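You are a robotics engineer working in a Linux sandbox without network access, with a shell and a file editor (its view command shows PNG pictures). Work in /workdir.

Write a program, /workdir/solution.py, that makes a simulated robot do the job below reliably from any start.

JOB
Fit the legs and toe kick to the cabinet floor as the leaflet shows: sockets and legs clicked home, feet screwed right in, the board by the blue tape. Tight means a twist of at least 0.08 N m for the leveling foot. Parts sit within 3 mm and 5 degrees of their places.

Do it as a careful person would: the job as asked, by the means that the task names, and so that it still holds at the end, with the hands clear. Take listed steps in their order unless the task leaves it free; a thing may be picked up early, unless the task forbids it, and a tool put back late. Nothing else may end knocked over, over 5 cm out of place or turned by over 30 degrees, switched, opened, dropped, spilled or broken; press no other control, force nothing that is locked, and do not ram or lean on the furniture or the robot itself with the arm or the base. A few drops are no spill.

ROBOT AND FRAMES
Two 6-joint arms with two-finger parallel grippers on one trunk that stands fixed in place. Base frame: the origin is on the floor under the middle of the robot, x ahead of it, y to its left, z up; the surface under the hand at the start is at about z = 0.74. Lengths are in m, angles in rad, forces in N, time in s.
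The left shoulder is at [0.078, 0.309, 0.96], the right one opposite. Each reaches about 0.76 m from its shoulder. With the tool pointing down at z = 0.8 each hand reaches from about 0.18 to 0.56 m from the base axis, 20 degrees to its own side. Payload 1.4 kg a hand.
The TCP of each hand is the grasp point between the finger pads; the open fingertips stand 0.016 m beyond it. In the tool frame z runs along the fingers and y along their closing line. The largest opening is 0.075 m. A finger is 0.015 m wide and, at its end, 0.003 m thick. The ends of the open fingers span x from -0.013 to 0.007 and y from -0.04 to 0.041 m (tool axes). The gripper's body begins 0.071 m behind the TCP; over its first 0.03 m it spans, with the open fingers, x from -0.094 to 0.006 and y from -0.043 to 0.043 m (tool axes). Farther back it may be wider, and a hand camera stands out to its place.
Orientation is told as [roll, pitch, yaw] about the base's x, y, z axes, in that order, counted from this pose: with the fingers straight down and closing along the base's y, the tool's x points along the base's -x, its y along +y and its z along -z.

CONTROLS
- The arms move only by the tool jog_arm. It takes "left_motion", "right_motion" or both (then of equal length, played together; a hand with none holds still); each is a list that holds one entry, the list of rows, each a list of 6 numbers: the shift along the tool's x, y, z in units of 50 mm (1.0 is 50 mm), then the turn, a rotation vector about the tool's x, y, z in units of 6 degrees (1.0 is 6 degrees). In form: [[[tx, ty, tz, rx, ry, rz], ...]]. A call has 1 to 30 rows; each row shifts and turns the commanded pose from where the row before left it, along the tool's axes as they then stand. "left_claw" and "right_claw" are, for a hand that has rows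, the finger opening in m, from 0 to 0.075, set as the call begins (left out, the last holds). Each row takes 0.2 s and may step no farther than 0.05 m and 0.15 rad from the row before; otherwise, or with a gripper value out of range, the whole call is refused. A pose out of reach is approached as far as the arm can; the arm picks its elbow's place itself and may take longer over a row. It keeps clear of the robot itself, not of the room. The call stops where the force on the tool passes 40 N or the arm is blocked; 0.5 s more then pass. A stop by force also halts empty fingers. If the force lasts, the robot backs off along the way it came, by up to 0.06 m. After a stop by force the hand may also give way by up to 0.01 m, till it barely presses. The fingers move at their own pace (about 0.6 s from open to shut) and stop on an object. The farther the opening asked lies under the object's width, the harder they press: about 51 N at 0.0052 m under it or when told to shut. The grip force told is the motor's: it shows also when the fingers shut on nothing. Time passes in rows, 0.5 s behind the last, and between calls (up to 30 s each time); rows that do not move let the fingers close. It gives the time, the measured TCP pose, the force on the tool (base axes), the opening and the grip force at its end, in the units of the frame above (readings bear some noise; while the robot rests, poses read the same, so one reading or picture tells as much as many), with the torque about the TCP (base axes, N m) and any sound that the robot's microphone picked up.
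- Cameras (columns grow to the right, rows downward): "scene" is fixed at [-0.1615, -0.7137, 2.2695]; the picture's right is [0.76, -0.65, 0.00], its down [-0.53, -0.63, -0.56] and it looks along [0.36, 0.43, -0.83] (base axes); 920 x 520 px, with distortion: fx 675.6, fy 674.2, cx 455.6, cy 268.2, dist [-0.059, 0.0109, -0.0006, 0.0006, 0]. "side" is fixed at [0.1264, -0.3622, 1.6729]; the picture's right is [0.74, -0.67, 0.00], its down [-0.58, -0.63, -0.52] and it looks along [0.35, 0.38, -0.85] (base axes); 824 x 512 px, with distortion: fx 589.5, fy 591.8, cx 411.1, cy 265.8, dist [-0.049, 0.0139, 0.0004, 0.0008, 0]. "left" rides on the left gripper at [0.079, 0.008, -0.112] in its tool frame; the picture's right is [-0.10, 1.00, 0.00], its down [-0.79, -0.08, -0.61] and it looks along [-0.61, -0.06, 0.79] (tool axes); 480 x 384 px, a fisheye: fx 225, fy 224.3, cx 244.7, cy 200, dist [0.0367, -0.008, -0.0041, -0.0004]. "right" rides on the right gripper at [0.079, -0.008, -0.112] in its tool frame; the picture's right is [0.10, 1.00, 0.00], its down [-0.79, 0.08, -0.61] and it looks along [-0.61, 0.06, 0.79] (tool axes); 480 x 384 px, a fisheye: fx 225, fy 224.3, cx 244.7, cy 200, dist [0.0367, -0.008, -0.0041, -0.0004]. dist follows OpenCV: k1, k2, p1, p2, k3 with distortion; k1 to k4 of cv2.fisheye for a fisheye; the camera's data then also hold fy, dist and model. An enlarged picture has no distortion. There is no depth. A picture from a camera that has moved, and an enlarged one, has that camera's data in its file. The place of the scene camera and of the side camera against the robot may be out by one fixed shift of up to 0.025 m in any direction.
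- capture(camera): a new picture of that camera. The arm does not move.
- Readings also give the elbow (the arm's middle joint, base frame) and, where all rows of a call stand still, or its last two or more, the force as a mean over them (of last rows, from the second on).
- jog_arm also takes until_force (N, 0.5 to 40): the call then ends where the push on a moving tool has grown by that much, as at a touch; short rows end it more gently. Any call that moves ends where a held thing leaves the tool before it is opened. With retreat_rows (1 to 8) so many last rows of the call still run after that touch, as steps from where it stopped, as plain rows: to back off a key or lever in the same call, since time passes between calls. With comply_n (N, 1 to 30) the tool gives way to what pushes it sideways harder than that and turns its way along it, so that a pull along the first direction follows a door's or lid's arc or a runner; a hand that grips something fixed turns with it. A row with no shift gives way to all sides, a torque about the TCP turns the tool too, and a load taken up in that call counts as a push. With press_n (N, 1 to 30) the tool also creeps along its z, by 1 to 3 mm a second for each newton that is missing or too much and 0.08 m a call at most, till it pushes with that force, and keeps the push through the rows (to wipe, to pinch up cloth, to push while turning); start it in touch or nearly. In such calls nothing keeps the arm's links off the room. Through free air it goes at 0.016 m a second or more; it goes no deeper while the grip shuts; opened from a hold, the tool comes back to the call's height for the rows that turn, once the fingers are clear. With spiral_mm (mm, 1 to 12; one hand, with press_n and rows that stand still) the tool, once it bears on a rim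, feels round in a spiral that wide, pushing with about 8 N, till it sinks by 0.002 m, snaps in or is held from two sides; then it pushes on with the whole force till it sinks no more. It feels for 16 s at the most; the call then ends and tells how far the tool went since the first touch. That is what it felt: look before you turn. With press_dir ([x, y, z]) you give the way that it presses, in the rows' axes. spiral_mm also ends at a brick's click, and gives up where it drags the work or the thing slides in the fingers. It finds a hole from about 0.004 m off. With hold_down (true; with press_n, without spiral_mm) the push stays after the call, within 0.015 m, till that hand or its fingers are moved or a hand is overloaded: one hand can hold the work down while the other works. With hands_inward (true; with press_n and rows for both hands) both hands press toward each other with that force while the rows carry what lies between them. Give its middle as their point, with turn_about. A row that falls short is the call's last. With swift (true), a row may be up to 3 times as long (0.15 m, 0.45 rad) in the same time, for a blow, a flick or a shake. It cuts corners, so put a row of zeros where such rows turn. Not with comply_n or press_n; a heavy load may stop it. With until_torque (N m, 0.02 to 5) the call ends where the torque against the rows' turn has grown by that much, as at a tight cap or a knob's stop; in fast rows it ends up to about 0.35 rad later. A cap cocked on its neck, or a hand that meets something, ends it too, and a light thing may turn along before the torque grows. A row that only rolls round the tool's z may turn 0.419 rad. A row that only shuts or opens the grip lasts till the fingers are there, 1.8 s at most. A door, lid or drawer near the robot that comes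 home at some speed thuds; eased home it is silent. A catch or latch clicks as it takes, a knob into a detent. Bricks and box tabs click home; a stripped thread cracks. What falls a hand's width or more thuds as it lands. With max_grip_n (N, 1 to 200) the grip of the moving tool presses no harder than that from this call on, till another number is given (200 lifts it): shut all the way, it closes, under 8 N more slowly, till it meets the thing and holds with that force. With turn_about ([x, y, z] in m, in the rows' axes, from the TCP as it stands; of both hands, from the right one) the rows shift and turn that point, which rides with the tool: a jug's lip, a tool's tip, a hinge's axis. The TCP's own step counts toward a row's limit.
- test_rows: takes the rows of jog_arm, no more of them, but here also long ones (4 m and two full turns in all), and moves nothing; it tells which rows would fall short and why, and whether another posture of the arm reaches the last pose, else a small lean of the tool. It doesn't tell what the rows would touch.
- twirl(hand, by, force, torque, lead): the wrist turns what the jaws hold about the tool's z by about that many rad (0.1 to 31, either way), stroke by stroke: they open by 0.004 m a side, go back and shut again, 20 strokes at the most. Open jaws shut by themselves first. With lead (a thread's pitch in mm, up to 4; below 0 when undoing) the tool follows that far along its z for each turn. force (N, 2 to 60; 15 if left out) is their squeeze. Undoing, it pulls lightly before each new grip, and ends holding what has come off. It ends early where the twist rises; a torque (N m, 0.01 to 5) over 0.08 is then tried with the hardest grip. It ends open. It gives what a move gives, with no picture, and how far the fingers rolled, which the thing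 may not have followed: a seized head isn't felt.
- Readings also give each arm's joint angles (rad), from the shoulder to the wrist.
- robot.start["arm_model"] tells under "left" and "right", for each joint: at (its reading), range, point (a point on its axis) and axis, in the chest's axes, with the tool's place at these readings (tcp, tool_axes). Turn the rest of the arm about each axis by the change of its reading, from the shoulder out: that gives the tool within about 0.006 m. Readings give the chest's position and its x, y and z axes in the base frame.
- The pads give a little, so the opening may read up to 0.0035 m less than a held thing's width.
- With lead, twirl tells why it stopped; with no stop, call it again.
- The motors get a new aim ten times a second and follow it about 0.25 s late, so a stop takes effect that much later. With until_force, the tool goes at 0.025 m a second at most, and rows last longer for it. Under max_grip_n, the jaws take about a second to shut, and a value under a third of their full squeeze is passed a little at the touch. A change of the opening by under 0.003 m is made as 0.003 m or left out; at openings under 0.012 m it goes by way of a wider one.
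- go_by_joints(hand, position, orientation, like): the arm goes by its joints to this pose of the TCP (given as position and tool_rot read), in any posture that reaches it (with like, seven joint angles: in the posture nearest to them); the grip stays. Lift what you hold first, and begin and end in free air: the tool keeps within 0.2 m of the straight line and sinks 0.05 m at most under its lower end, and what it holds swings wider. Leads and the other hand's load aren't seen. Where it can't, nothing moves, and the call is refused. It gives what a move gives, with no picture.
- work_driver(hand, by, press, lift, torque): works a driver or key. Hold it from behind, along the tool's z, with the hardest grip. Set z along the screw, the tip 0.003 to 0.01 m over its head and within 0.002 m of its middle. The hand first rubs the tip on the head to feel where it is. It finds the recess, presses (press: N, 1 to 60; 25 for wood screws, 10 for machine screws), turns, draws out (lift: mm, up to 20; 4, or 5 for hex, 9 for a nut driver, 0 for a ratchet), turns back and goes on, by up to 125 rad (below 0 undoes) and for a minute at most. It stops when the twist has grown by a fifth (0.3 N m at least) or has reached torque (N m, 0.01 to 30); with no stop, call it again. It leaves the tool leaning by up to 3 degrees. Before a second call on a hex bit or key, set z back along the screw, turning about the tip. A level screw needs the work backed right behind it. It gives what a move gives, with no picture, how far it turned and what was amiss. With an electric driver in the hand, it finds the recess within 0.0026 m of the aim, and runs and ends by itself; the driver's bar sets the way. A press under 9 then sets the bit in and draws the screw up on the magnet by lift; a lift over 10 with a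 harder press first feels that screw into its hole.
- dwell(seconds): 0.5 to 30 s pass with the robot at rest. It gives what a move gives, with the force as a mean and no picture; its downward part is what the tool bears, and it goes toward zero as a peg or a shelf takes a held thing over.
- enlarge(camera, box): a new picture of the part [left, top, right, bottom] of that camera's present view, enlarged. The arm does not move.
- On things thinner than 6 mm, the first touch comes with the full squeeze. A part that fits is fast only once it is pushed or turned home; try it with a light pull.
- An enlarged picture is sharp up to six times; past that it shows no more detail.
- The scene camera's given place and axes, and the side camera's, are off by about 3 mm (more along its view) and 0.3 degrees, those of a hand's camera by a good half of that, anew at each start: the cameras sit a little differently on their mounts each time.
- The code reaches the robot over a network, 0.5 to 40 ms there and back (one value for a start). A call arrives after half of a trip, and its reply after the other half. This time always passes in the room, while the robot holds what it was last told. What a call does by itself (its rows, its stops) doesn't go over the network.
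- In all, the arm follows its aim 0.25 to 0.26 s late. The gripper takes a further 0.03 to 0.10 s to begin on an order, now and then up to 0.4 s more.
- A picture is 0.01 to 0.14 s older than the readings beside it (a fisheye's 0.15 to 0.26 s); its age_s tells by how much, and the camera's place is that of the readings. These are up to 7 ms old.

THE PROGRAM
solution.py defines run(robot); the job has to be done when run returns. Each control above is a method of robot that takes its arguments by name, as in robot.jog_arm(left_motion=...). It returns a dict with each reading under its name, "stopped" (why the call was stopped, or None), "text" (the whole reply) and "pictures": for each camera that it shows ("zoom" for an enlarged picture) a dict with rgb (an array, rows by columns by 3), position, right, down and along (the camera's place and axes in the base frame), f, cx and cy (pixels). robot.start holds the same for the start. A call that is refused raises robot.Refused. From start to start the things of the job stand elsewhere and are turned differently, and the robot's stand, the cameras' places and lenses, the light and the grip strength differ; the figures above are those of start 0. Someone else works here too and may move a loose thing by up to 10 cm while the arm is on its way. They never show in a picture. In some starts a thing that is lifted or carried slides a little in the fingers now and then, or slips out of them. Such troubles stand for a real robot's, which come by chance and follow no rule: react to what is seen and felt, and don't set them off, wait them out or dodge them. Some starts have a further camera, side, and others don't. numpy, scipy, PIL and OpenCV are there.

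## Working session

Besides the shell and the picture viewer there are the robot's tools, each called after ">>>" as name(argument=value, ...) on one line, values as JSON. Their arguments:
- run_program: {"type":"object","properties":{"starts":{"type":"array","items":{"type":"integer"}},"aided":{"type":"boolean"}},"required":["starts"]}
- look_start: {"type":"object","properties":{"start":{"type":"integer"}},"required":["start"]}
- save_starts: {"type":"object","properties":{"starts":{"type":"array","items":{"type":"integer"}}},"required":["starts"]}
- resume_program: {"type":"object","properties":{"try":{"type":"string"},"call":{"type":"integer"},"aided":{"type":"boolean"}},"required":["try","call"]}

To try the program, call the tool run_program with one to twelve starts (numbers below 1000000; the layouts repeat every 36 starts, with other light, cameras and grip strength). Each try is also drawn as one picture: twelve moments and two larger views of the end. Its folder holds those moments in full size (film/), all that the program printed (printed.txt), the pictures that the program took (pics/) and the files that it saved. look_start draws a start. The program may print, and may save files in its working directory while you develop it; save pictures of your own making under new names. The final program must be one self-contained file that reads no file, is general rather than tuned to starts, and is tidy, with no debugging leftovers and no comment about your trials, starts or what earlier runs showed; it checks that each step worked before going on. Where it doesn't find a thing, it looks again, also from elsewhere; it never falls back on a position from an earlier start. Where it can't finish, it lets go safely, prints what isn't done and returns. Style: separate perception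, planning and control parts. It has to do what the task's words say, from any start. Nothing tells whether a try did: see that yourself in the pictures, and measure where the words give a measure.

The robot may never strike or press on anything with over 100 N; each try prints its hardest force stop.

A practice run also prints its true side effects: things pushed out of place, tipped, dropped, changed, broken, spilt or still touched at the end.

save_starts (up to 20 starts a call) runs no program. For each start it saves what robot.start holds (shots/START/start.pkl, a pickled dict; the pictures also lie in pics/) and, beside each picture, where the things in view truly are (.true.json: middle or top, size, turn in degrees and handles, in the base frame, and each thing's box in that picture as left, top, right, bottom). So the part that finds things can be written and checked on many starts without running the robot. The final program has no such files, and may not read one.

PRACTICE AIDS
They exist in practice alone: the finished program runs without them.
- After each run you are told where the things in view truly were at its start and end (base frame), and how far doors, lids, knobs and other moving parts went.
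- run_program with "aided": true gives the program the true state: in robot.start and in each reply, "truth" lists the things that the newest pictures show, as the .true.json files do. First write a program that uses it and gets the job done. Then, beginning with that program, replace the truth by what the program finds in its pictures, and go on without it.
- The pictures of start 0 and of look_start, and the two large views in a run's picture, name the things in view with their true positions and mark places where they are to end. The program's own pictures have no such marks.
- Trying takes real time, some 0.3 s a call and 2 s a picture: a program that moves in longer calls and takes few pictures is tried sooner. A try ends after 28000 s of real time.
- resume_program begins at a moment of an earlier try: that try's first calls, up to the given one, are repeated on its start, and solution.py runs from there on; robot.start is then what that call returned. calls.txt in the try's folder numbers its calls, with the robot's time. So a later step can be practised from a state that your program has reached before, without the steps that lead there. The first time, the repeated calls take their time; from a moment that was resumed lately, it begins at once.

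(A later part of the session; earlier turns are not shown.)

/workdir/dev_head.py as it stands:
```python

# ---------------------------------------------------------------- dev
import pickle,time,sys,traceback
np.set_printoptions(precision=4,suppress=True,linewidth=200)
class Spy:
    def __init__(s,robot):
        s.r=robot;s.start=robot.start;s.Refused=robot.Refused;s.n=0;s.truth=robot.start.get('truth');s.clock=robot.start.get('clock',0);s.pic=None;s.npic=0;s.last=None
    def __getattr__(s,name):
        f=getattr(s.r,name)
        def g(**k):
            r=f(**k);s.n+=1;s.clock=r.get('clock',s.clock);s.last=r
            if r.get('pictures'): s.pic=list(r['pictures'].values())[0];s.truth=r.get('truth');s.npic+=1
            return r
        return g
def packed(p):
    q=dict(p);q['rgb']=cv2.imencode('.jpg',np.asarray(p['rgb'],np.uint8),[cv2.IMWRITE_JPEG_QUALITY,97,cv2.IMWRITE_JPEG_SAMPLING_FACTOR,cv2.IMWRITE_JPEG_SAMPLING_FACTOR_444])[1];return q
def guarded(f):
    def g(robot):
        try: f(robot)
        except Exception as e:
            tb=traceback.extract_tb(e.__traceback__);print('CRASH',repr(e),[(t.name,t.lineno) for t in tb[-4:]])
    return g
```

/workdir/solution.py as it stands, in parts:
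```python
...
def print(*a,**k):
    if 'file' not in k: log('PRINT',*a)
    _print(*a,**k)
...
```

```bash
cd /workdir && ls && cat dv.sh mk.sh dev_1.py && wc -l src/*.py && ./dv.sh dev_1.py && python -c "import ast;ast.parse(open('solution.py').read());print('ok')"
```

```text
__pycache__
dev_1.py
dev_2.py
dev_head.py
dev_main.py
dev_r.py
dev_s.py
dev_survey.py
dev_t.py
dev_x.py
dev_y.py
devcam.py
devexp.py
devkin.py
devlib.py
dv.sh
e1.py
e2.py
ed.py
lg.sh
lib_truth.py
log.txt
m0.txt
m1.txt
mk.sh
mock.py
pics
runs
shots
show_truth.py
sol.py
solution.py
src
src_bak1
src_bak2
src_bak3
src_bak4
start0
t1.py
t2.py
t3.py
t4.py
t5.py
t6.py
t7.py
t8.py
t9.py
u1.py
u2.py
u3.py
u4.py
u5.py
u6.py
u7.py
u8.py
u9.py
v
w0.py
w1.py
w2.py
w3.py
w4.py
w5.py
w6.py
x1.py
x10.py
x2.py
x3.py
x4.py
x5.py
x6.py
x7.py
x8.py
x9.py
y1.py
y2.py
z1.py
z2.py
z3.py
z4.py
z5.py
#!/bin/bash
cd /workdir; ./mk.sh; cat sol.py dev_head.py dev_main.py $1 > solution.py; python -c "import solution"
#!/bin/bash
cd /workdir; cat src/[a-g]_*.py > sol.py
@guarded
def run(robot):
    job=setup(robot)
    try:
        if job.persist(job.prepare):
            for t in job.world.loose: log(brief(t),t.ends_known)
            log('panel',mm(place_of(job.world.panel.pose)),'%.1f'%(yaw_of(job.world.panel.pose)/DEG))
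            G['verbose']=1;checkpoint(job,'room')
            if job.persist(job.make_room): job.work()
        if not job.persist(job.withdraw): job.give_up()
        job.report()
    finally: finish(job)
   441 src/a_base.py
   407 src/b_see.py
   435 src/c_plan.py
   222 src/d_act.py
   369 src/e_job.py
   387 src/f_fit.py
   146 src/g_job.py
  2407 total
ok
```

```bash
cd /workdir && cat dev_head.py dev_main.py lg.sh
```

```text
# ---------------------------------------------------------------- dev
import pickle,time,sys,traceback
np.set_printoptions(precision=4,suppress=True,linewidth=200)
class Spy:
    def __init__(s,robot):
        s.r=robot;s.start=robot.start;s.Refused=robot.Refused;s.n=0;s.truth=robot.start.get('truth');s.clock=robot.start.get('clock',0);s.pic=None;s.npic=0;s.last=None
    def __getattr__(s,name):
        f=getattr(s.r,name)
        def g(**k):
            r=f(**k);s.n+=1;s.clock=r.get('clock',s.clock);s.last=r
            if r.get('pictures'): s.pic=list(r['pictures'].values())[0];s.truth=r.get('truth');s.npic+=1
            return r
        return g
def packed(p):
    q=dict(p);q['rgb']=cv2.imencode('.jpg',np.asarray(p['rgb'],np.uint8),[cv2.IMWRITE_JPEG_QUALITY,97,cv2.IMWRITE_JPEG_SAMPLING_FACTOR,cv2.IMWRITE_JPEG_SAMPLING_FACTOR_444])[1];return q
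def guarded(f):
    def g(robot):
        try: f(robot)
        except Exception as e:
            tb=traceback.extract_tb(e.__traceback__);print('CRASH',repr(e),[(t.name,t.lineno) for t in tb[-4:]])
    return g

import io,functools,os
LOG=open('log.txt','w');G={}
def log(*a):
    s=G.get('spy');print('%4d %6.1f'%((s.n,s.clock) if s else (0,0)),*a,file=LOG,flush=True)
def mm(v): return '['+' '.join('%.1f'%x for x in np.ravel(v)/MM)+']'
def dg(v): return '['+' '.join('%.1f'%x for x in np.ravel(v)/DEG)+']'
def tw(a,b): t=twist_between(a,b);return mm(t[:3])+dg(t[3:])
def brief(x):
    if isinstance(x,Arm): return x.side
    if isinstance(x,Shape): return x.name
    if isinstance(x,Thing): return '%s@%s/%.0f'%(x.shape.name,mm(x.middle),lean_of(x.pose)/DEG)
    if isinstance(x,Move): return '%s %s c%.1f lean%.0f al%.0f %s'%(x.arm.side,brief(x.thing),x.cost,np.arccos(-(x.thing.pose@x.grasp)[2,2].clip(-1,1))/DEG,np.arccos(-x.grasp[2,2].clip(-1,1))/DEG,'final' if x.final else 'stage'+mm(place_of(x.goal)))
    if isinstance(x,(str,int,bool)): return str(x)
    if isinstance(x,float): return '%.4f'%x
    return ''
def trace(cls,name,after=None,before=True):
    f=getattr(cls,name)
    @functools.wraps(f)
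    def g(self,*a,**k):
        if before: log(name,*[b for b in map(brief,a) if b])
        r=f(self,*a,**k)
        if after:
            t=after(self,r,*a)
            if t: log('   ',name,'>',t)
        return r
    setattr(cls,name,g)
SHAPES={s.name:s for s in (CLIP_RING,CLIP_CHANNEL,PANEL,SOCKET,LEG,FOOT,CLIP,BOARD,LEAFLET,RACK,ROBOT_BEAM,HAND,LINK)}
class Pk(pickle.Pickler):
    def persistent_id(s,o):
        if isinstance(o,Shape): return o.name
        if isinstance(o,Spy): return 'spy'
        if isinstance(o,View) : return 'view'
class Up(pickle.Unpickler):
    def persistent_load(s,i): return G['spy'] if i=='spy' else None if i=='view' else SHAPES[i]
    def find_class(s,m,n): return globals()[n] if n in globals() and m.split('.')[0] not in('numpy','builtins') else super().find_class(m,n)
def state(job):
    return dict(world=job.world.__dict__,arms=[{**a.__dict__,'linkage':a.linkage.errors} for a in job.arms])
def flat(o):
    if isinstance(o,(Thing,Load)):
        if id(o) not in flat.seen: flat.seen[id(o)]=('OBJ',type(o).__name__,id(o),{k:flat(v) for k,v in o.__dict__.items()})
        return flat.seen[id(o)]
    if isinstance(o,Shape): return ('SHAPE',o.name)
    if isinstance(o,(Spy,View)): return None
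    if isinstance(o,dict): return ('DICT',[(flat(k),flat(v)) for k,v in o.items()])
    if isinstance(o,list): return [flat(v) for v in o]
    if isinstance(o,tuple): return ('TUP',[flat(v) for v in o])
    return o
def unflat(o,seen):
    if isinstance(o,list): return [unflat(v,seen) for v in o]
    if not isinstance(o,tuple): return o
    if o[0]=='SHAPE': return SHAPES[o[1]]
    if o[0]=='DICT': return {unflat(k,seen):unflat(v,seen) for k,v in o[1]}
    if o[0]=='TUP': return tuple(unflat(v,seen) for v in o[1])
    if o[2] not in seen: seen[o[2]]=globals()[o[1]](**{k:unflat(v,seen) for k,v in o[3].items()})
    return seen[o[2]]
STATES={};CALLS=[]
def checkpoint(job,tag=''):
    flat.seen={};STATES[G['spy'].n]=pickle.dumps(flat(state(job)));pickle.dump(STATES,open('states.pkl','wb'));log('CHECKPOINT',tag)
def restore(job,folder,n):
    st=unflat(pickle.loads(pickle.load(open(folder+'/states.pkl','rb'))[n]),{})
    job.world.__dict__.update(st['world'])
    for a,d in zip(job.arms,st['arms']):
        a.linkage.errors=d['linkage']
        for k in d:
            if k not in('robot','linkage','lens'): setattr(a,k,d[k])
_cap=Spy.__getattr__
def _spy(s,name):
    g=_cap(s,name)
    def h(**k):
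        r=g(**k)
        if name in('capture','enlarge'): s.cam=k['camera']
        elif r.get('stopped') or r.get('heard'): log('      !',str(r.get('stopped'))[15:75],'|',r.get('heard'),[r.get(h+'_force') for h in('left','right') if h+'_motion' in k] if r.get('heard') else '')
        if name=='jog_arm' and 'job' in G:
            a=[a for a in G['job'].arms if a.side+'_motion' in k][0];CALLS.append((s.n,a.side,a.aim,k,{x:y for x,y in r.items() if x.startswith(a.side) or x in('stopped','heard')},sys._getframe(3).f_code.co_name))
        return r
    return h
Spy.__getattr__=_spy
def pic(): return '#%d'%(G['spy'].npic+G.get('pic0',0))
VIEWS=[]
_locate=locate
def locate(view,shape,guess,cov,others=()):
    s=_locate(view,shape,guess,cov,others)
    if G.get('verbose'):
        log('      see',pic(),shape.name,'m%.2f d%.2f v%.2f'%(s.match,s.detail,s.in_view),tw(guess@shift(*shape.middle),s.pose@shift(*shape.middle)))
        VIEWS.append(dict(n=G['spy'].n,pic=G['spy'].npic+G.get('pic0',0),side='left' if view.linkage.sense<0 else 'right',errors=view.linkage.errors.copy(),mount=view.mount,width=[a.width for a in G['job'].arms if a.linkage is view.linkage][0],shape=shape.name,guess=guess.copy(),cov=cov,pose=s.pose.copy(),others=[(o.shape.name,o.pose.copy()) for o in others]))
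    return s
_print=print
def print(*a,**k):
    if 'file' not in k: log('PRINT',*a)
    _print(*a,**k)
def tru(job,hole,names=('leveling foot','cabinet leg','leg socket','toe kick clip')):
    T=G['spy'].truth
    if not T: return ''
    T=T['things'] if isinstance(T,dict) else T
    f=[t for t in T if t['name']=='cabinet floor']
    if f: G['tp']=f[0]
    f=G.get('tp')
    if not f: return ''
    P=shift(*f['centre'][:2],PANEL_Z)@turn('z',f['yaw']*DEG);out=[]
    for t in T:
        p=apply(inverse(P),np.array(t['centre']))/MM
        if hole is None:
            if t['name']=='toe kick board': out.append('board%s t%s y%.0f'%(mm(p*MM),t['tilt'],wrap((t['yaw']-f['yaw'])*DEG)/DEG))
        elif t['name'] in names and np.hypot(*(p[:2]-HOLES[hole]))<25:
            out.append('%s(%.0f %.0f %.0f t%s y%.0f)'%(t['name'].split()[-1],*(p[:2]-HOLES[hole]),p[2],t['tilt'],wrap((t['yaw']-f['yaw'])*DEG)/DEG))
    return ' T:'+' '.join(out)
def true_seat(arm):
    T=G['spy'].truth
    if not T or not arm.load: return ''
    T=T['things'] if isinstance(T,dict) else T
    th=arm.load.thing;c=[t for t in T if t['name'].split()[-1]==th.shape.name]
    if not c: return ''
    t=min(c,key=lambda t:np.linalg.norm(t['centre']-th.middle))
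    return ' T%s t%s/%.0f'%(mm(t['centre']-th.middle),t['tilt'],lean_of(th.pose)/DEG)
def setup(robot):
    spy=G['spy']=Spy(robot);job=G['job']=Job(spy)
    for n in('take','set_down','rake','pull_panel','insert','screw','let_go','back_off','put_aside','take_board','insert_board','tighten_with_clip','straighten','lift_off'):
        if hasattr(Fitter,n): trace(Fitter,n)
    trace(Fitter,'stroke',lambda s,r,c,hole,*a:'%.0f tw %.2f add %.2f'%(s.world.turned[hole]/DEG,c.twists[-1],c.added_twist),False)
    trace(Fitter,'foot_height',lambda s,r,arm,hole,*a:'h %.1f off%s'%(r/MM,mm(apply(inverse(s.world.home(FOOT,hole)),s.world.fitted[FOOT,hole].middle)[:2]))+tru(job,hole),False)
    trace(Crank,'miss',lambda s,r,*a:'@%.0f '%(s.angle/DEG)+mm(r[:3])+dg(r[3:]),False)
    trace(Crank,'swing',lambda s,r,*a:s.push and '@%.0f F%s T%s'%(s.angle/DEG,s.arm.force.round(0),s.arm.torque),False)
    def after_go(s,r,depth,force=0,*a):
        t='%.1f/%.0fN%s d %.1f off%s F%s T%s'%(depth/MM,force,' wig' if a else '',s.depth/MM,tw(shift(*s.depth*s.down)@s.start@shift(*s.point),s.arm.pose@shift(*s.point)),s.arm.force.round(0),s.arm.torque)
        if G.get('flex') and force>=10:
            v=s.arm.view();W=job.world;g=W.panel.pose;x=_locate(v,PANEL,g,camera_doubt(v,place_of(g),5,1.5),job.scout.in_the_way(s.arm))
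            true=g@inverse(x.pose)@s.arm.linkage.true_pose(s.arm.joints);t+=' cam'+tw(s.arm.pose,true)
            G.setdefault('FLEX',[]).append((s.arm.side,s.arm.linkage.errors.copy(),s.arm.joints,true,s.arm.force,s.arm.torque,force,x.match,s.point));pickle.dump(G['FLEX'],open('flex.pkl','wb'))
        return t
    trace(Plunge,'go',after_go,False)
    trace(Fitter,'close_in',lambda s,r,arm,th,g,*a:tw(th.pose@g,arm.pose),False)
    trace(Scout,'gauge',lambda s,r,arm,hole,*a:tw(spun_like(r,arm.load.thing.pose) if arm.load.thing.shape.round else r,arm.load.thing.pose)+' rl%.1f'%(lean_of(r,s.world.panel.pose)/DEG)+tru(job,hole),False)
    f4=Scout.sight_load
    def sight_load(s,arm,margin,*a):
        old=arm.load.seat.copy();r=f4(s,arm,margin,*a);mid=shift(*arm.load.thing.shape.middle)
        if not r or np.abs(old-arm.load.seat).max()>1e-6: log('   seat',margin,r,tw(old@mid,arm.load.seat@mid),true_seat(arm))
        return r
    Scout.sight_load=sight_load
    trace(Scout,'check_panel',lambda s,r:mm(place_of(s.world.panel.pose))+'%.1f'%(yaw_of(s.world.panel.pose)/DEG),False)
    trace(Arm,'grip',lambda s,r,*a:'w %.1f'%(s.width/MM),False)
    for n in('find_missing','learn_ends','find_board','find_panel','check_panel'): trace(Scout,n,lambda s,r,*a:'',n!='learn_ends')
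    f=Job.bring
    def bring(self,shape,hole,*a):
        checkpoint(self,'%s %s'%(shape.name,hole));return f(self,shape,hole,*a)
    Job.bring=bring
    trace(Scout,'clip_turn',lambda s,r,w,hole:('None' if r is None else '%.1f'%(r/DEG))+' @%.0f'%(s.world.turned[hole]/DEG)+tru(job,hole,('toe kick clip','leveling foot')),False)
    trace(Scout,'post_watcher',lambda s,r,arm,p,*a:mm(apply(inverse(s.world.panel.pose),place_of(r.pose@r.mount))),False)
    trace(Scout,'gauge_board',lambda s,r,b,*a:tw(np.eye(4),inverse(s.world.home(BOARD,None))@b.pose)+tru(job,None) if b in s.world.fitted.values() else '',False)
    trace(Scout,'gauge_held_board',lambda s,r,arm,w:tw(np.eye(4),inverse(r)@arm.load.thing.pose)+' F'+str(arm.force.round(0))+tru(job,None),False)
    f3=Job.fit_board
    def fit_board(self,*a): checkpoint(job,'board');return f3(self,*a)
    Job.fit_board=fit_board
    f2=Fitter.screw
    def screw(self,*a): checkpoint(job,'screw');return f2(self,*a)
    Fitter.screw=screw
    return job
def finish(job):
    checkpoint(job,'end');pickle.dump(VIEWS,open('views.pkl','wb'));pickle.dump(CALLS,open('calls.pkl','wb'))
    _print('t %.0f n %d fitted %d'%(G['spy'].clock,G['spy'].n,len(job.world.fitted)))
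#!/bin/bash
# lg.sh run from to [see]
f=$(ls -d /workdir/runs/$1*|head -1)/log.txt
if [ -z "$4" ]; then awk -v a=$2 -v b=$3 '$1>=a && $1<=b' $f | grep -v -e " see " -e "CHECKP" -e back_off; else awk -v a=$2 -v b=$3 '$1>=a && $1<=b' $f; fi | sed -E 's/^ *([0-9]+) +[0-9.]+ +/\1 /; s/the force on the tool changed.*\| None/force/; s/^([0-9]+) ! .*(force)/\1 !\2/; s/ +/ /g; s/F\[ /F[/' | sed -E "s/socket\(/s(/g; s/leg\(/l(/g; s/foot\(/f(/g; s/clip\(/c(/g; s/cabinet floor/panel/; s/height_of_load/hgt/" | cut -c1-150
```

>>> run_program(starts=[0,5,25,23,21,27], aided=true)

```text
start 0: the program ran to its end; ended at 653 s after 471 calls; force stops 0; side effects: none; picture: runs/031_start0/film.png
truly, at the start (base frame, m): cabinet floor middle [0.462, 0.115, 0.749], turned -92.0 degrees; toe kick clip middle [0.339, -0.234, 0.755], turned -5.0 degrees; toe kick clip middle [0.486, -0.354, 0.755], turned -69.0 degrees; toe kick board middle [0.667, 0.138, 0.784], turned -90.0 degrees; leg socket middle [0.335, 0.395, 0.762], turned -5.0 degrees; cabinet leg middle [0.333, 0.48, 0.756], turned -140.0 degrees; leveling foot middle [0.372, -0.148, 0.759], turned -90.0 degrees; leg socket middle [0.423, 0.428, 0.762], turned -38.0 degrees; cabinet leg middle [0.468, 0.498, 0.756], turned -87.0 degrees; leveling foot middle [0.449, -0.243, 0.759], turned -54.0 degrees; leg socket middle [0.543, 0.388, 0.763], turned -90.0 degrees; cabinet leg middle [0.533, 0.456, 0.78], turned -89.0 degrees; leveling foot middle [0.754, -0.201, 0.759], turned 2.0 degrees; leg socket middle [0.628, 0.388, 0.763], turned -90.0 degrees; cabinet leg middle [0.673, 0.517, 0.756], turned 126.0 degrees; leveling foot middle [0.597, -0.247, 0.759], turned -173.0 degrees
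truly, at the end (base frame, m): cabinet floor middle [0.444, 0.116, 0.749], turned -92.0 degrees; toe kick clip middle [0.404, -0.358, 0.751], turned 162.0 degrees; toe kick clip middle [0.53, -0.041, 0.779], turned -90.0 degrees; toe kick board middle [0.667, 0.138, 0.784], turned -90.0 degrees; leg socket middle [0.526, 0.268, 0.767], turned 49.0 degrees; cabinet leg middle [0.333, 0.48, 0.756], turned -140.0 degrees; leveling foot middle [0.372, -0.148, 0.759], turned -90.0 degrees; leg socket middle [0.518, -0.041, 0.767], turned -109.0 degrees; cabinet leg middle [0.468, 0.498, 0.756], turned -87.0 degrees; leveling foot middle [0.449, -0.243, 0.759], turned -54.0 degrees; leg socket middle [0.362, -0.037, 0.767], turned -106.0 degrees; cabinet leg middle [0.533, 0.456, 0.78], turned -89.0 degrees; leveling foot middle [0.754, -0.201, 0.759], turned 2.0 degrees; leg socket middle [0.37, 0.273, 0.767], turned -89.0 degrees; cabinet leg middle [0.673, 0.517, 0.756], turned 126.0 degrees; leveling foot middle [0.597, -0.247, 0.759], turned -173.0 degrees
Setback: a clip is not where it was.
Setback: the right arm did not get through (stopped in row 4 (right hand): the held thing left the tool; the commanded pose is now the measured one).
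Setback: no clip is at hand.
Setback: a clip lies otherwise than it seemed.
Setback: a clip is not where it was.
Setback: the clip in the hand can't be made out.
Setback: the right arm did not get through (stopped in row 4 (right hand): the held thing left the tool; the commanded pose is now the measured one).
Setback: a clip lies otherwise than it seemed.
Not done: the clip at the left tape-side hole.
Not done: the leg at the right tape-side hole.
Not done: the leg at the left tape-side hole.
Not done: the leg at the right plain hole.
Not done: the leg at the left plain hole.
Not done: the foot at the right tape-side hole.
Not done: the foot at the left tape-side hole.
Not done: the foot at the right plain hole.
Not done: the foot at the left plain hole.
Not done: the board.
t 653 n 471 fitted 5

start 5: the program ran to its end; ended at 903 s after 615 calls; force stops 1, the hardest at 40 N; side effects: none; picture: runs/031_start5/film.png
truly, at the start (base frame, m): cabinet floor middle [0.465, 0.119, 0.749], turned -90.0 degrees; toe kick clip middle [0.606, -0.342, 0.755], turned -116.0 degrees; toe kick clip middle [0.698, -0.238, 0.755], turned 0.0 degrees; toe kick board middle [0.668, 0.12, 0.784], turned -90.0 degrees; leg socket middle [0.373, 0.388, 0.763], turned -90.0 degrees; cabinet leg middle [0.344, 0.498, 0.756], turned -155.0 degrees; leveling foot middle [0.368, -0.237, 0.759], turned -132.0 degrees; leg socket middle [0.458, 0.388, 0.763], turned -90.0 degrees; cabinet leg middle [0.426, 0.469, 0.756], turned 37.0 degrees; leveling foot middle [0.457, -0.148, 0.759], turned -90.0 degrees; leg socket middle [0.543, 0.388, 0.763], turned -90.0 degrees; cabinet leg middle [0.514, 0.489, 0.756], turned 7.0 degrees; leveling foot middle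 [0.495, -0.22, 0.759], turned -11.0 degrees; leg socket middle [0.628, 0.388, 0.763], turned -90.0 degrees; cabinet leg middle [0.617, 0.482, 0.756], turned 159.0 degrees; leveling foot middle [0.746, -0.122, 0.759], turned -82.0 degrees
truly, at the end (base frame, m): cabinet floor middle [0.459, 0.12, 0.749], turned -91.0 degrees; toe kick clip middle [0.546, -0.034, 0.778], turned -87.0 degrees; toe kick clip middle [0.55, 0.275, 0.778], turned -88.0 degrees; toe kick board middle [0.668, 0.12, 0.784], turned -90.0 degrees; leg socket middle [0.379, -0.034, 0.767], turned -158.0 degrees; cabinet leg middle [0.535, -0.035, 0.803], turned 78.0 degrees; leveling foot middle [0.368, -0.237, 0.759], turned -132.0 degrees; leg socket middle [0.538, 0.274, 0.767], turned -159.0 degrees; cabinet leg middle [0.379, -0.034, 0.803], turned -1.0 degrees; leveling foot middle [0.457, -0.148, 0.759], turned -90.0 degrees; leg socket middle [0.535, -0.036, 0.767], turned -141.0 degrees; cabinet leg middle [0.425, 0.28, 0.798], turned -159.0 degrees; leveling foot middle [0.494, -0.22, 0.759], turned -12.0 degrees; leg socket middle [0.382, 0.276, 0.767], turned -109.0 degrees; cabinet leg middle [0.539, 0.274, 0.803], turned -106.0 degrees; leveling foot middle [0.746, -0.122, 0.759], turned -82.0 degrees
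Setback: the right arm did not get through (stopped in row 8 (right hand): the held thing left the tool; the commanded pose is now the measured one).
Setback: a leg is not where it was.
Setback: the leg did not go right home.
Setback: the left arm fell short of its goal.
Setback: the left arm fell short of its goal.
Setback: the left arm fell short of its goal.
Setback: the left arm fell short of its goal.
Setback: the left arm fell short of its goal.
Setback: the left arm fell short of its goal.
Setback: the left arm fell short of its goal.
Not done: the leg at the left plain hole.
Not done: the foot at the right tape-side hole.
Not done: the foot at the left tape-side hole.
Not done: the foot at the right plain hole.
Not done: the foot at the left plain hole.
Not done: the board.
t 903 n 615 fitted 9

start 25: the program ran to its end; ended at 2376 s after 1804 calls; force stops 0; side effects: none; picture: runs/031_start25/film.png
truly, at the start (base frame, m): cabinet floor middle [0.343, 0.208, 0.749], turned -89.0 degrees; toe kick clip middle [0.293, -0.177, 0.755], turned -7.0 degrees; toe kick clip middle [0.423, -0.229, 0.755], turned 13.0 degrees; toe kick board middle [0.518, 0.22, 0.784], turned -90.0 degrees; leg socket middle [0.223, 0.488, 0.763], turned -90.0 degrees; cabinet leg middle [0.223, 0.569, 0.756], turned 154.0 degrees; leveling foot middle [0.206, -0.201, 0.759], turned 23.0 degrees; leg socket middle [0.308, 0.488, 0.763], turned -90.0 degrees; cabinet leg middle [0.308, 0.593, 0.78], turned -60.0 degrees; leveling foot middle [0.539, -0.126, 0.759], turned 10.0 degrees; leg socket middle [0.393, 0.488, 0.763], turned -90.0 degrees; cabinet leg middle [0.369, 0.613, 0.756], turned -84.0 degrees; leveling foot middle [0.392, -0.048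, 0.759], turned -90.0 degrees; leg socket middle [0.478, 0.488, 0.763], turned -90.0 degrees; cabinet leg middle [0.549, 0.563, 0.756], turned -28.0 degrees; leveling foot middle [0.477, -0.048, 0.759], turned -90.0 degrees
truly, at the end (base frame, m): cabinet floor middle [0.343, 0.206, 0.749], turned -89.0 degrees; toe kick clip middle [0.435, 0.053, 0.778], turned -88.0 degrees; toe kick clip middle [0.43, 0.363, 0.778], turned -89.0 degrees; toe kick board middle [0.518, 0.22, 0.784], turned -90.0 degrees; leg socket middle [0.263, 0.36, 0.767], turned 107.0 degrees; cabinet leg middle [0.419, 0.363, 0.803], turned -162.0 degrees; leveling foot middle [0.262, 0.359, 0.838], turned -165.0 degrees; leg socket middle [0.268, 0.05, 0.767], turned 8.0 degrees; cabinet leg middle [0.423, 0.053, 0.803], turned -151.0 degrees; leveling foot middle [0.268, 0.05, 0.838], turned 14.0 degrees; leg socket middle [0.419, 0.363, 0.767], turned -96.0 degrees; cabinet leg middle [0.268, 0.05, 0.803], turned -157.0 degrees; leveling foot middle [0.423, 0.053, 0.838], turned -127.0 degrees; leg socket middle [0.423, 0.053, 0.767], turned -155.0 degrees; cabinet leg middle [0.262, 0.36, 0.803], turned 96.0 degrees; leveling foot middle [0.419, 0.363, 0.838], turned -62.0 degrees
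Setback: a leg is not where it was.
Setback: a foot is not where it was.
Setback: no foot is at hand.
Setback: no foot is at hand.
Setback: something is in the fingers' way to the foot.
Setback: a board is not where it was.
Setback: a board is not where it was.
Setback: a board is not where it was.
Setback: a board is not where it was.
Setback: a board is not where it was.
Setback: a board is not where it was.
Setback: a board is not where it was.
Setback: a board is not where it was.
Not done: the board.
t 2376 n 1804 fitted 14

start 23: the program ran to its end; ended at 2044 s after 1422 calls; force stops 0; side effects: lg leg1 on the floor; picture: runs/031_start23/film.png
truly, at the start (base frame, m): cabinet floor middle [0.471, 0.154, 0.749], turned -94.0 degrees; toe kick clip middle [0.437, -0.21, 0.755], turned -74.0 degrees; toe kick clip middle [0.681, -0.178, 0.755], turned 115.0 degrees; toe kick board middle [0.693, 0.147, 0.784], turned -90.0 degrees; leg socket middle [0.323, 0.435, 0.761], turned -56.0 degrees; cabinet leg middle [0.333, 0.523, 0.756], turned -25.0 degrees; leveling foot middle [0.341, -0.184, 0.759], turned -39.0 degrees; leg socket middle [0.458, 0.438, 0.763], turned -90.0 degrees; cabinet leg middle [0.46, 0.527, 0.756], turned -167.0 degrees; leveling foot middle [0.532, -0.172, 0.759], turned -103.0 degrees; leg socket middle [0.543, 0.438, 0.763], turned -90.0 degrees; cabinet leg middle [0.57, 0.505, 0.756], turned 130.0 degrees; leveling foot middle [0.502, -0.288, 0.759], turned 97.0 degrees; leg socket middle [0.628, 0.438, 0.763], turned -90.0 degrees; cabinet leg middle [0.758, 0.496, 0.756], turned 148.0 degrees; leveling foot middle [0.657, -0.267, 0.759], turned -19.0 degrees
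truly, at the end (base frame, m): cabinet floor middle [0.432, 0.157, 0.749], turned -93.0 degrees; toe kick clip middle [0.515, -0.002, 0.778], turned -90.0 degrees; toe kick clip middle [0.529, 0.307, 0.779], turned -92.0 degrees; toe kick board middle [0.693, 0.147, 0.784], turned -90.0 degrees; leg socket middle [0.347, 0.006, 0.767], turned -131.0 degrees; cabinet leg middle [0.503, -0.002, 0.803], turned 148.0 degrees; leveling foot middle [0.341, -0.184, 0.759], turned -39.0 degrees; leg socket middle [0.518, 0.308, 0.767], turned -165.0 degrees; cabinet leg middle [0.117, 1.018, 0.016], turned -33.0 degrees; leveling foot middle [0.532, -0.172, 0.759], turned -103.0 degrees; leg socket middle [0.503, -0.002, 0.767], turned -138.0 degrees; cabinet leg middle [0.518, 0.307, 0.804], turned -169.0 degrees; leveling foot middle [0.502, -0.288, 0.759], turned 97.0 degrees; leg socket middle [0.362, 0.316, 0.767], turned -106.0 degrees; cabinet leg middle [0.347, 0.006, 0.803], turned -110.0 degrees; leveling foot middle [0.657, -0.267, 0.759], turned -19.0 degrees
Setback: a clip lies otherwise than it seemed.
Setback: a clip is not where it was.
Setback: the left arm did not get through (stopped in row 6 (left hand): the held thing left the tool; the commanded pose is now the measured one).
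Setback: no leg is at hand.
Setback: no leg is at hand.
Setback: no leg is at hand.
Setback: no leg is at hand.
Setback: no leg is at hand.
Setback: a leg is not where it was.
Setback: no leg is at hand.
Setback: no leg is at hand.
Not done: the leg at the left plain hole.
Not done: the foot at the right tape-side hole.
Not done: the foot at the left tape-side hole.
Not done: the foot at the right plain hole.
Not done: the foot at the left plain hole.
Not done: the board.
t 2044 n 1422 fitted 9

start 21: the program ran to its end; ended at 1861 s after 1525 calls; force stops 0; side effects: none; picture: runs/031_start21/film.png
truly, at the start (base frame, m): cabinet floor middle [0.474, 0.074, 0.749], turned -94.0 degrees; toe kick clip middle [0.539, -0.381, 0.755], turned 81.0 degrees; toe kick clip middle [0.761, -0.188, 0.755], turned 15.0 degrees; toe kick board middle [0.668, 0.07, 0.784], turned -90.0 degrees; leg socket middle [0.372, 0.391, 0.762], turned 47.0 degrees; cabinet leg middle [0.391, 0.466, 0.756], turned -110.0 degrees; leveling foot middle [0.372, -0.198, 0.759], turned -90.0 degrees; leg socket middle [0.458, 0.338, 0.763], turned -90.0 degrees; cabinet leg middle [0.453, 0.401, 0.78], turned -93.0 degrees; leveling foot middle [0.457, -0.198, 0.759], turned -90.0 degrees; leg socket middle [0.538, 0.379, 0.761], turned 66.0 degrees; cabinet leg middle [0.486, 0.468, 0.756], turned 16.0 degrees; leveling foot middle [0.385, -0.279, 0.759], turned -120.0 degrees; leg socket middle [0.628, 0.338, 0.763], turned -90.0 degrees; cabinet leg middle [0.625, 0.441, 0.756], turned -10.0 degrees; leveling foot middle [0.574, -0.233, 0.759], turned -171.0 degrees
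truly, at the end (base frame, m): cabinet floor middle [0.447, 0.076, 0.749], turned -95.0 degrees; toe kick clip middle [0.55, 0.224, 0.778], turned -92.0 degrees; toe kick clip middle [0.761, -0.188, 0.755], turned 15.0 degrees; toe kick board middle [0.668, 0.07, 0.784], turned -90.0 degrees; leg socket middle [0.538, 0.224, 0.767], turned 52.0 degrees; cabinet leg middle [0.391, 0.466, 0.756], turned -110.0 degrees; leveling foot middle [0.372, -0.198, 0.759], turned -90.0 degrees; leg socket middle [0.357, -0.073, 0.767], turned -98.0 degrees; cabinet leg middle [0.453, 0.401, 0.78], turned -93.0 degrees; leveling foot middle [0.457, -0.198, 0.759], turned -90.0 degrees; leg socket middle [0.513, -0.085, 0.767], turned -37.0 degrees; cabinet leg middle [0.486, 0.468, 0.756], turned 16.0 degrees; leveling foot middle [0.385, -0.279, 0.759], turned -120.0 degrees; leg socket middle [0.382, 0.236, 0.767], turned -102.0 degrees; cabinet leg middle [0.625, 0.441, 0.756], turned -10.0 degrees; leveling foot middle [0.574, -0.233, 0.759], turned -171.0 degrees
Setback: the cabinet floor is not where it was.
Setback: the left arm did not get through (stopped in row 12 (left hand): the arm was blocked; the commanded pose is now the measured one).
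Setback: the cabinet floor is not where it was.
Setback: the left arm did not get through (stopped in row 13 (left hand): the arm was blocked; the commanded pose is now the measured one).
Setback: the cabinet floor is not where it was.
Setback: the left arm fell short of its goal.
Setback: a clip is not where it was.
Setback: no clip is at hand.
Setback: no clip is at hand.
Setback: no clip is at hand.
Setback: no clip is at hand.
Setback: no clip is at hand.
Setback: no clip is at hand.
Setback: no clip is at hand.
Setback: no clip is at hand.
Not done: the clip at the right tape-side hole.
Not done: the leg at the left tape-side hole.
Not done: the leg at the right tape-side hole.
Not done: the leg at the right plain hole.
Not done: the leg at the left plain hole.
Not done: the foot at the left tape-side hole.
Not done: the foot at the right tape-side hole.
Not done: the foot at the right plain hole.
Not done: the foot at the left plain hole.
Not done: the board.
t 1861 n 1525 fitted 5

start 27: the program ran to its end; ended at 1677 s after 1150 calls; force stops 1, the hardest at 41 N; side effects: none; picture: runs/031_start27/film.png
truly, at the start (base frame, m): cabinet floor middle [0.493, 0.021, 0.749], turned -89.0 degrees; toe kick clip middle [0.456, -0.447, 0.755], turned -106.0 degrees; toe kick clip middle [0.449, -0.358, 0.755], turned 101.0 degrees; toe kick board middle [0.695, 0.01, 0.784], turned -90.0 degrees; leg socket middle [0.373, 0.288, 0.763], turned -90.0 degrees; cabinet leg middle [0.344, 0.384, 0.756], turned 38.0 degrees; leveling foot middle [0.372, -0.248, 0.759], turned -90.0 degrees; leg socket middle [0.458, 0.288, 0.763], turned -90.0 degrees; cabinet leg middle [0.421, 0.391, 0.756], turned 37.0 degrees; leveling foot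 middle [0.667, -0.246, 0.759], turned 55.0 degrees; leg socket middle [0.549, 0.329, 0.761], turned 94.0 degrees; cabinet leg middle [0.513, 0.399, 0.756], turned 63.0 degrees; leveling foot middle [0.588, -0.385, 0.759], turned 59.0 degrees; leg socket middle [0.628, 0.288, 0.763], turned -90.0 degrees; cabinet leg middle [0.749, 0.336, 0.756], turned 176.0 degrees; leveling foot middle [0.346, -0.349, 0.759], turned 135.0 degrees
truly, at the end (base frame, m): cabinet floor middle [0.461, 0.015, 0.749], turned -89.0 degrees; toe kick clip middle [0.547, -0.148, 0.778], turned -153.0 degrees; toe kick clip middle [0.548, 0.172, 0.778], turned -86.0 degrees; toe kick board middle [0.695, 0.01, 0.784], turned -90.0 degrees; leg socket middle [0.386, -0.142, 0.767], turned -144.0 degrees; cabinet leg middle [0.536, 0.171, 0.803], turned 166.0 degrees; leveling foot middle [0.372, -0.248, 0.759], turned -90.0 degrees; leg socket middle [0.536, 0.171, 0.767], turned -104.0 degrees; cabinet leg middle [0.542, -0.139, 0.803], turned 62.0 degrees; leveling foot middle [0.667, -0.246, 0.759], turned 55.0 degrees; leg socket middle [0.542, -0.139, 0.766], turned -84.0 degrees; cabinet leg middle [0.38, 0.168, 0.804], turned -113.0 degrees; leveling foot middle [0.542, -0.139, 0.838], turned 11.0 degrees; leg socket middle [0.38, 0.168, 0.767], turned -112.0 degrees; cabinet leg middle [0.386, -0.142, 0.803], turned 61.0 degrees; leveling foot middle [0.346, -0.349, 0.759], turned 135.0 degrees
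Setback: the foot did not go right home.
Setback: the foot did not go right home.
Setback: the foot did not go right home.
Setback: the foot does not follow its thread.
Setback: the clip does not come round to its place.
Setback: the clip does not come round to its place.
Setback: the clip does not come round to its place.
Setback: the clip does not come round to its place.
Not done: the foot at the right tape-side hole.
Not done: the foot at the left tape-side hole.
Not done: the foot at the right plain hole.
Not done: the foot at the left plain hole.
Not done: the board.
t 1677 n 1150 fitted 11
```

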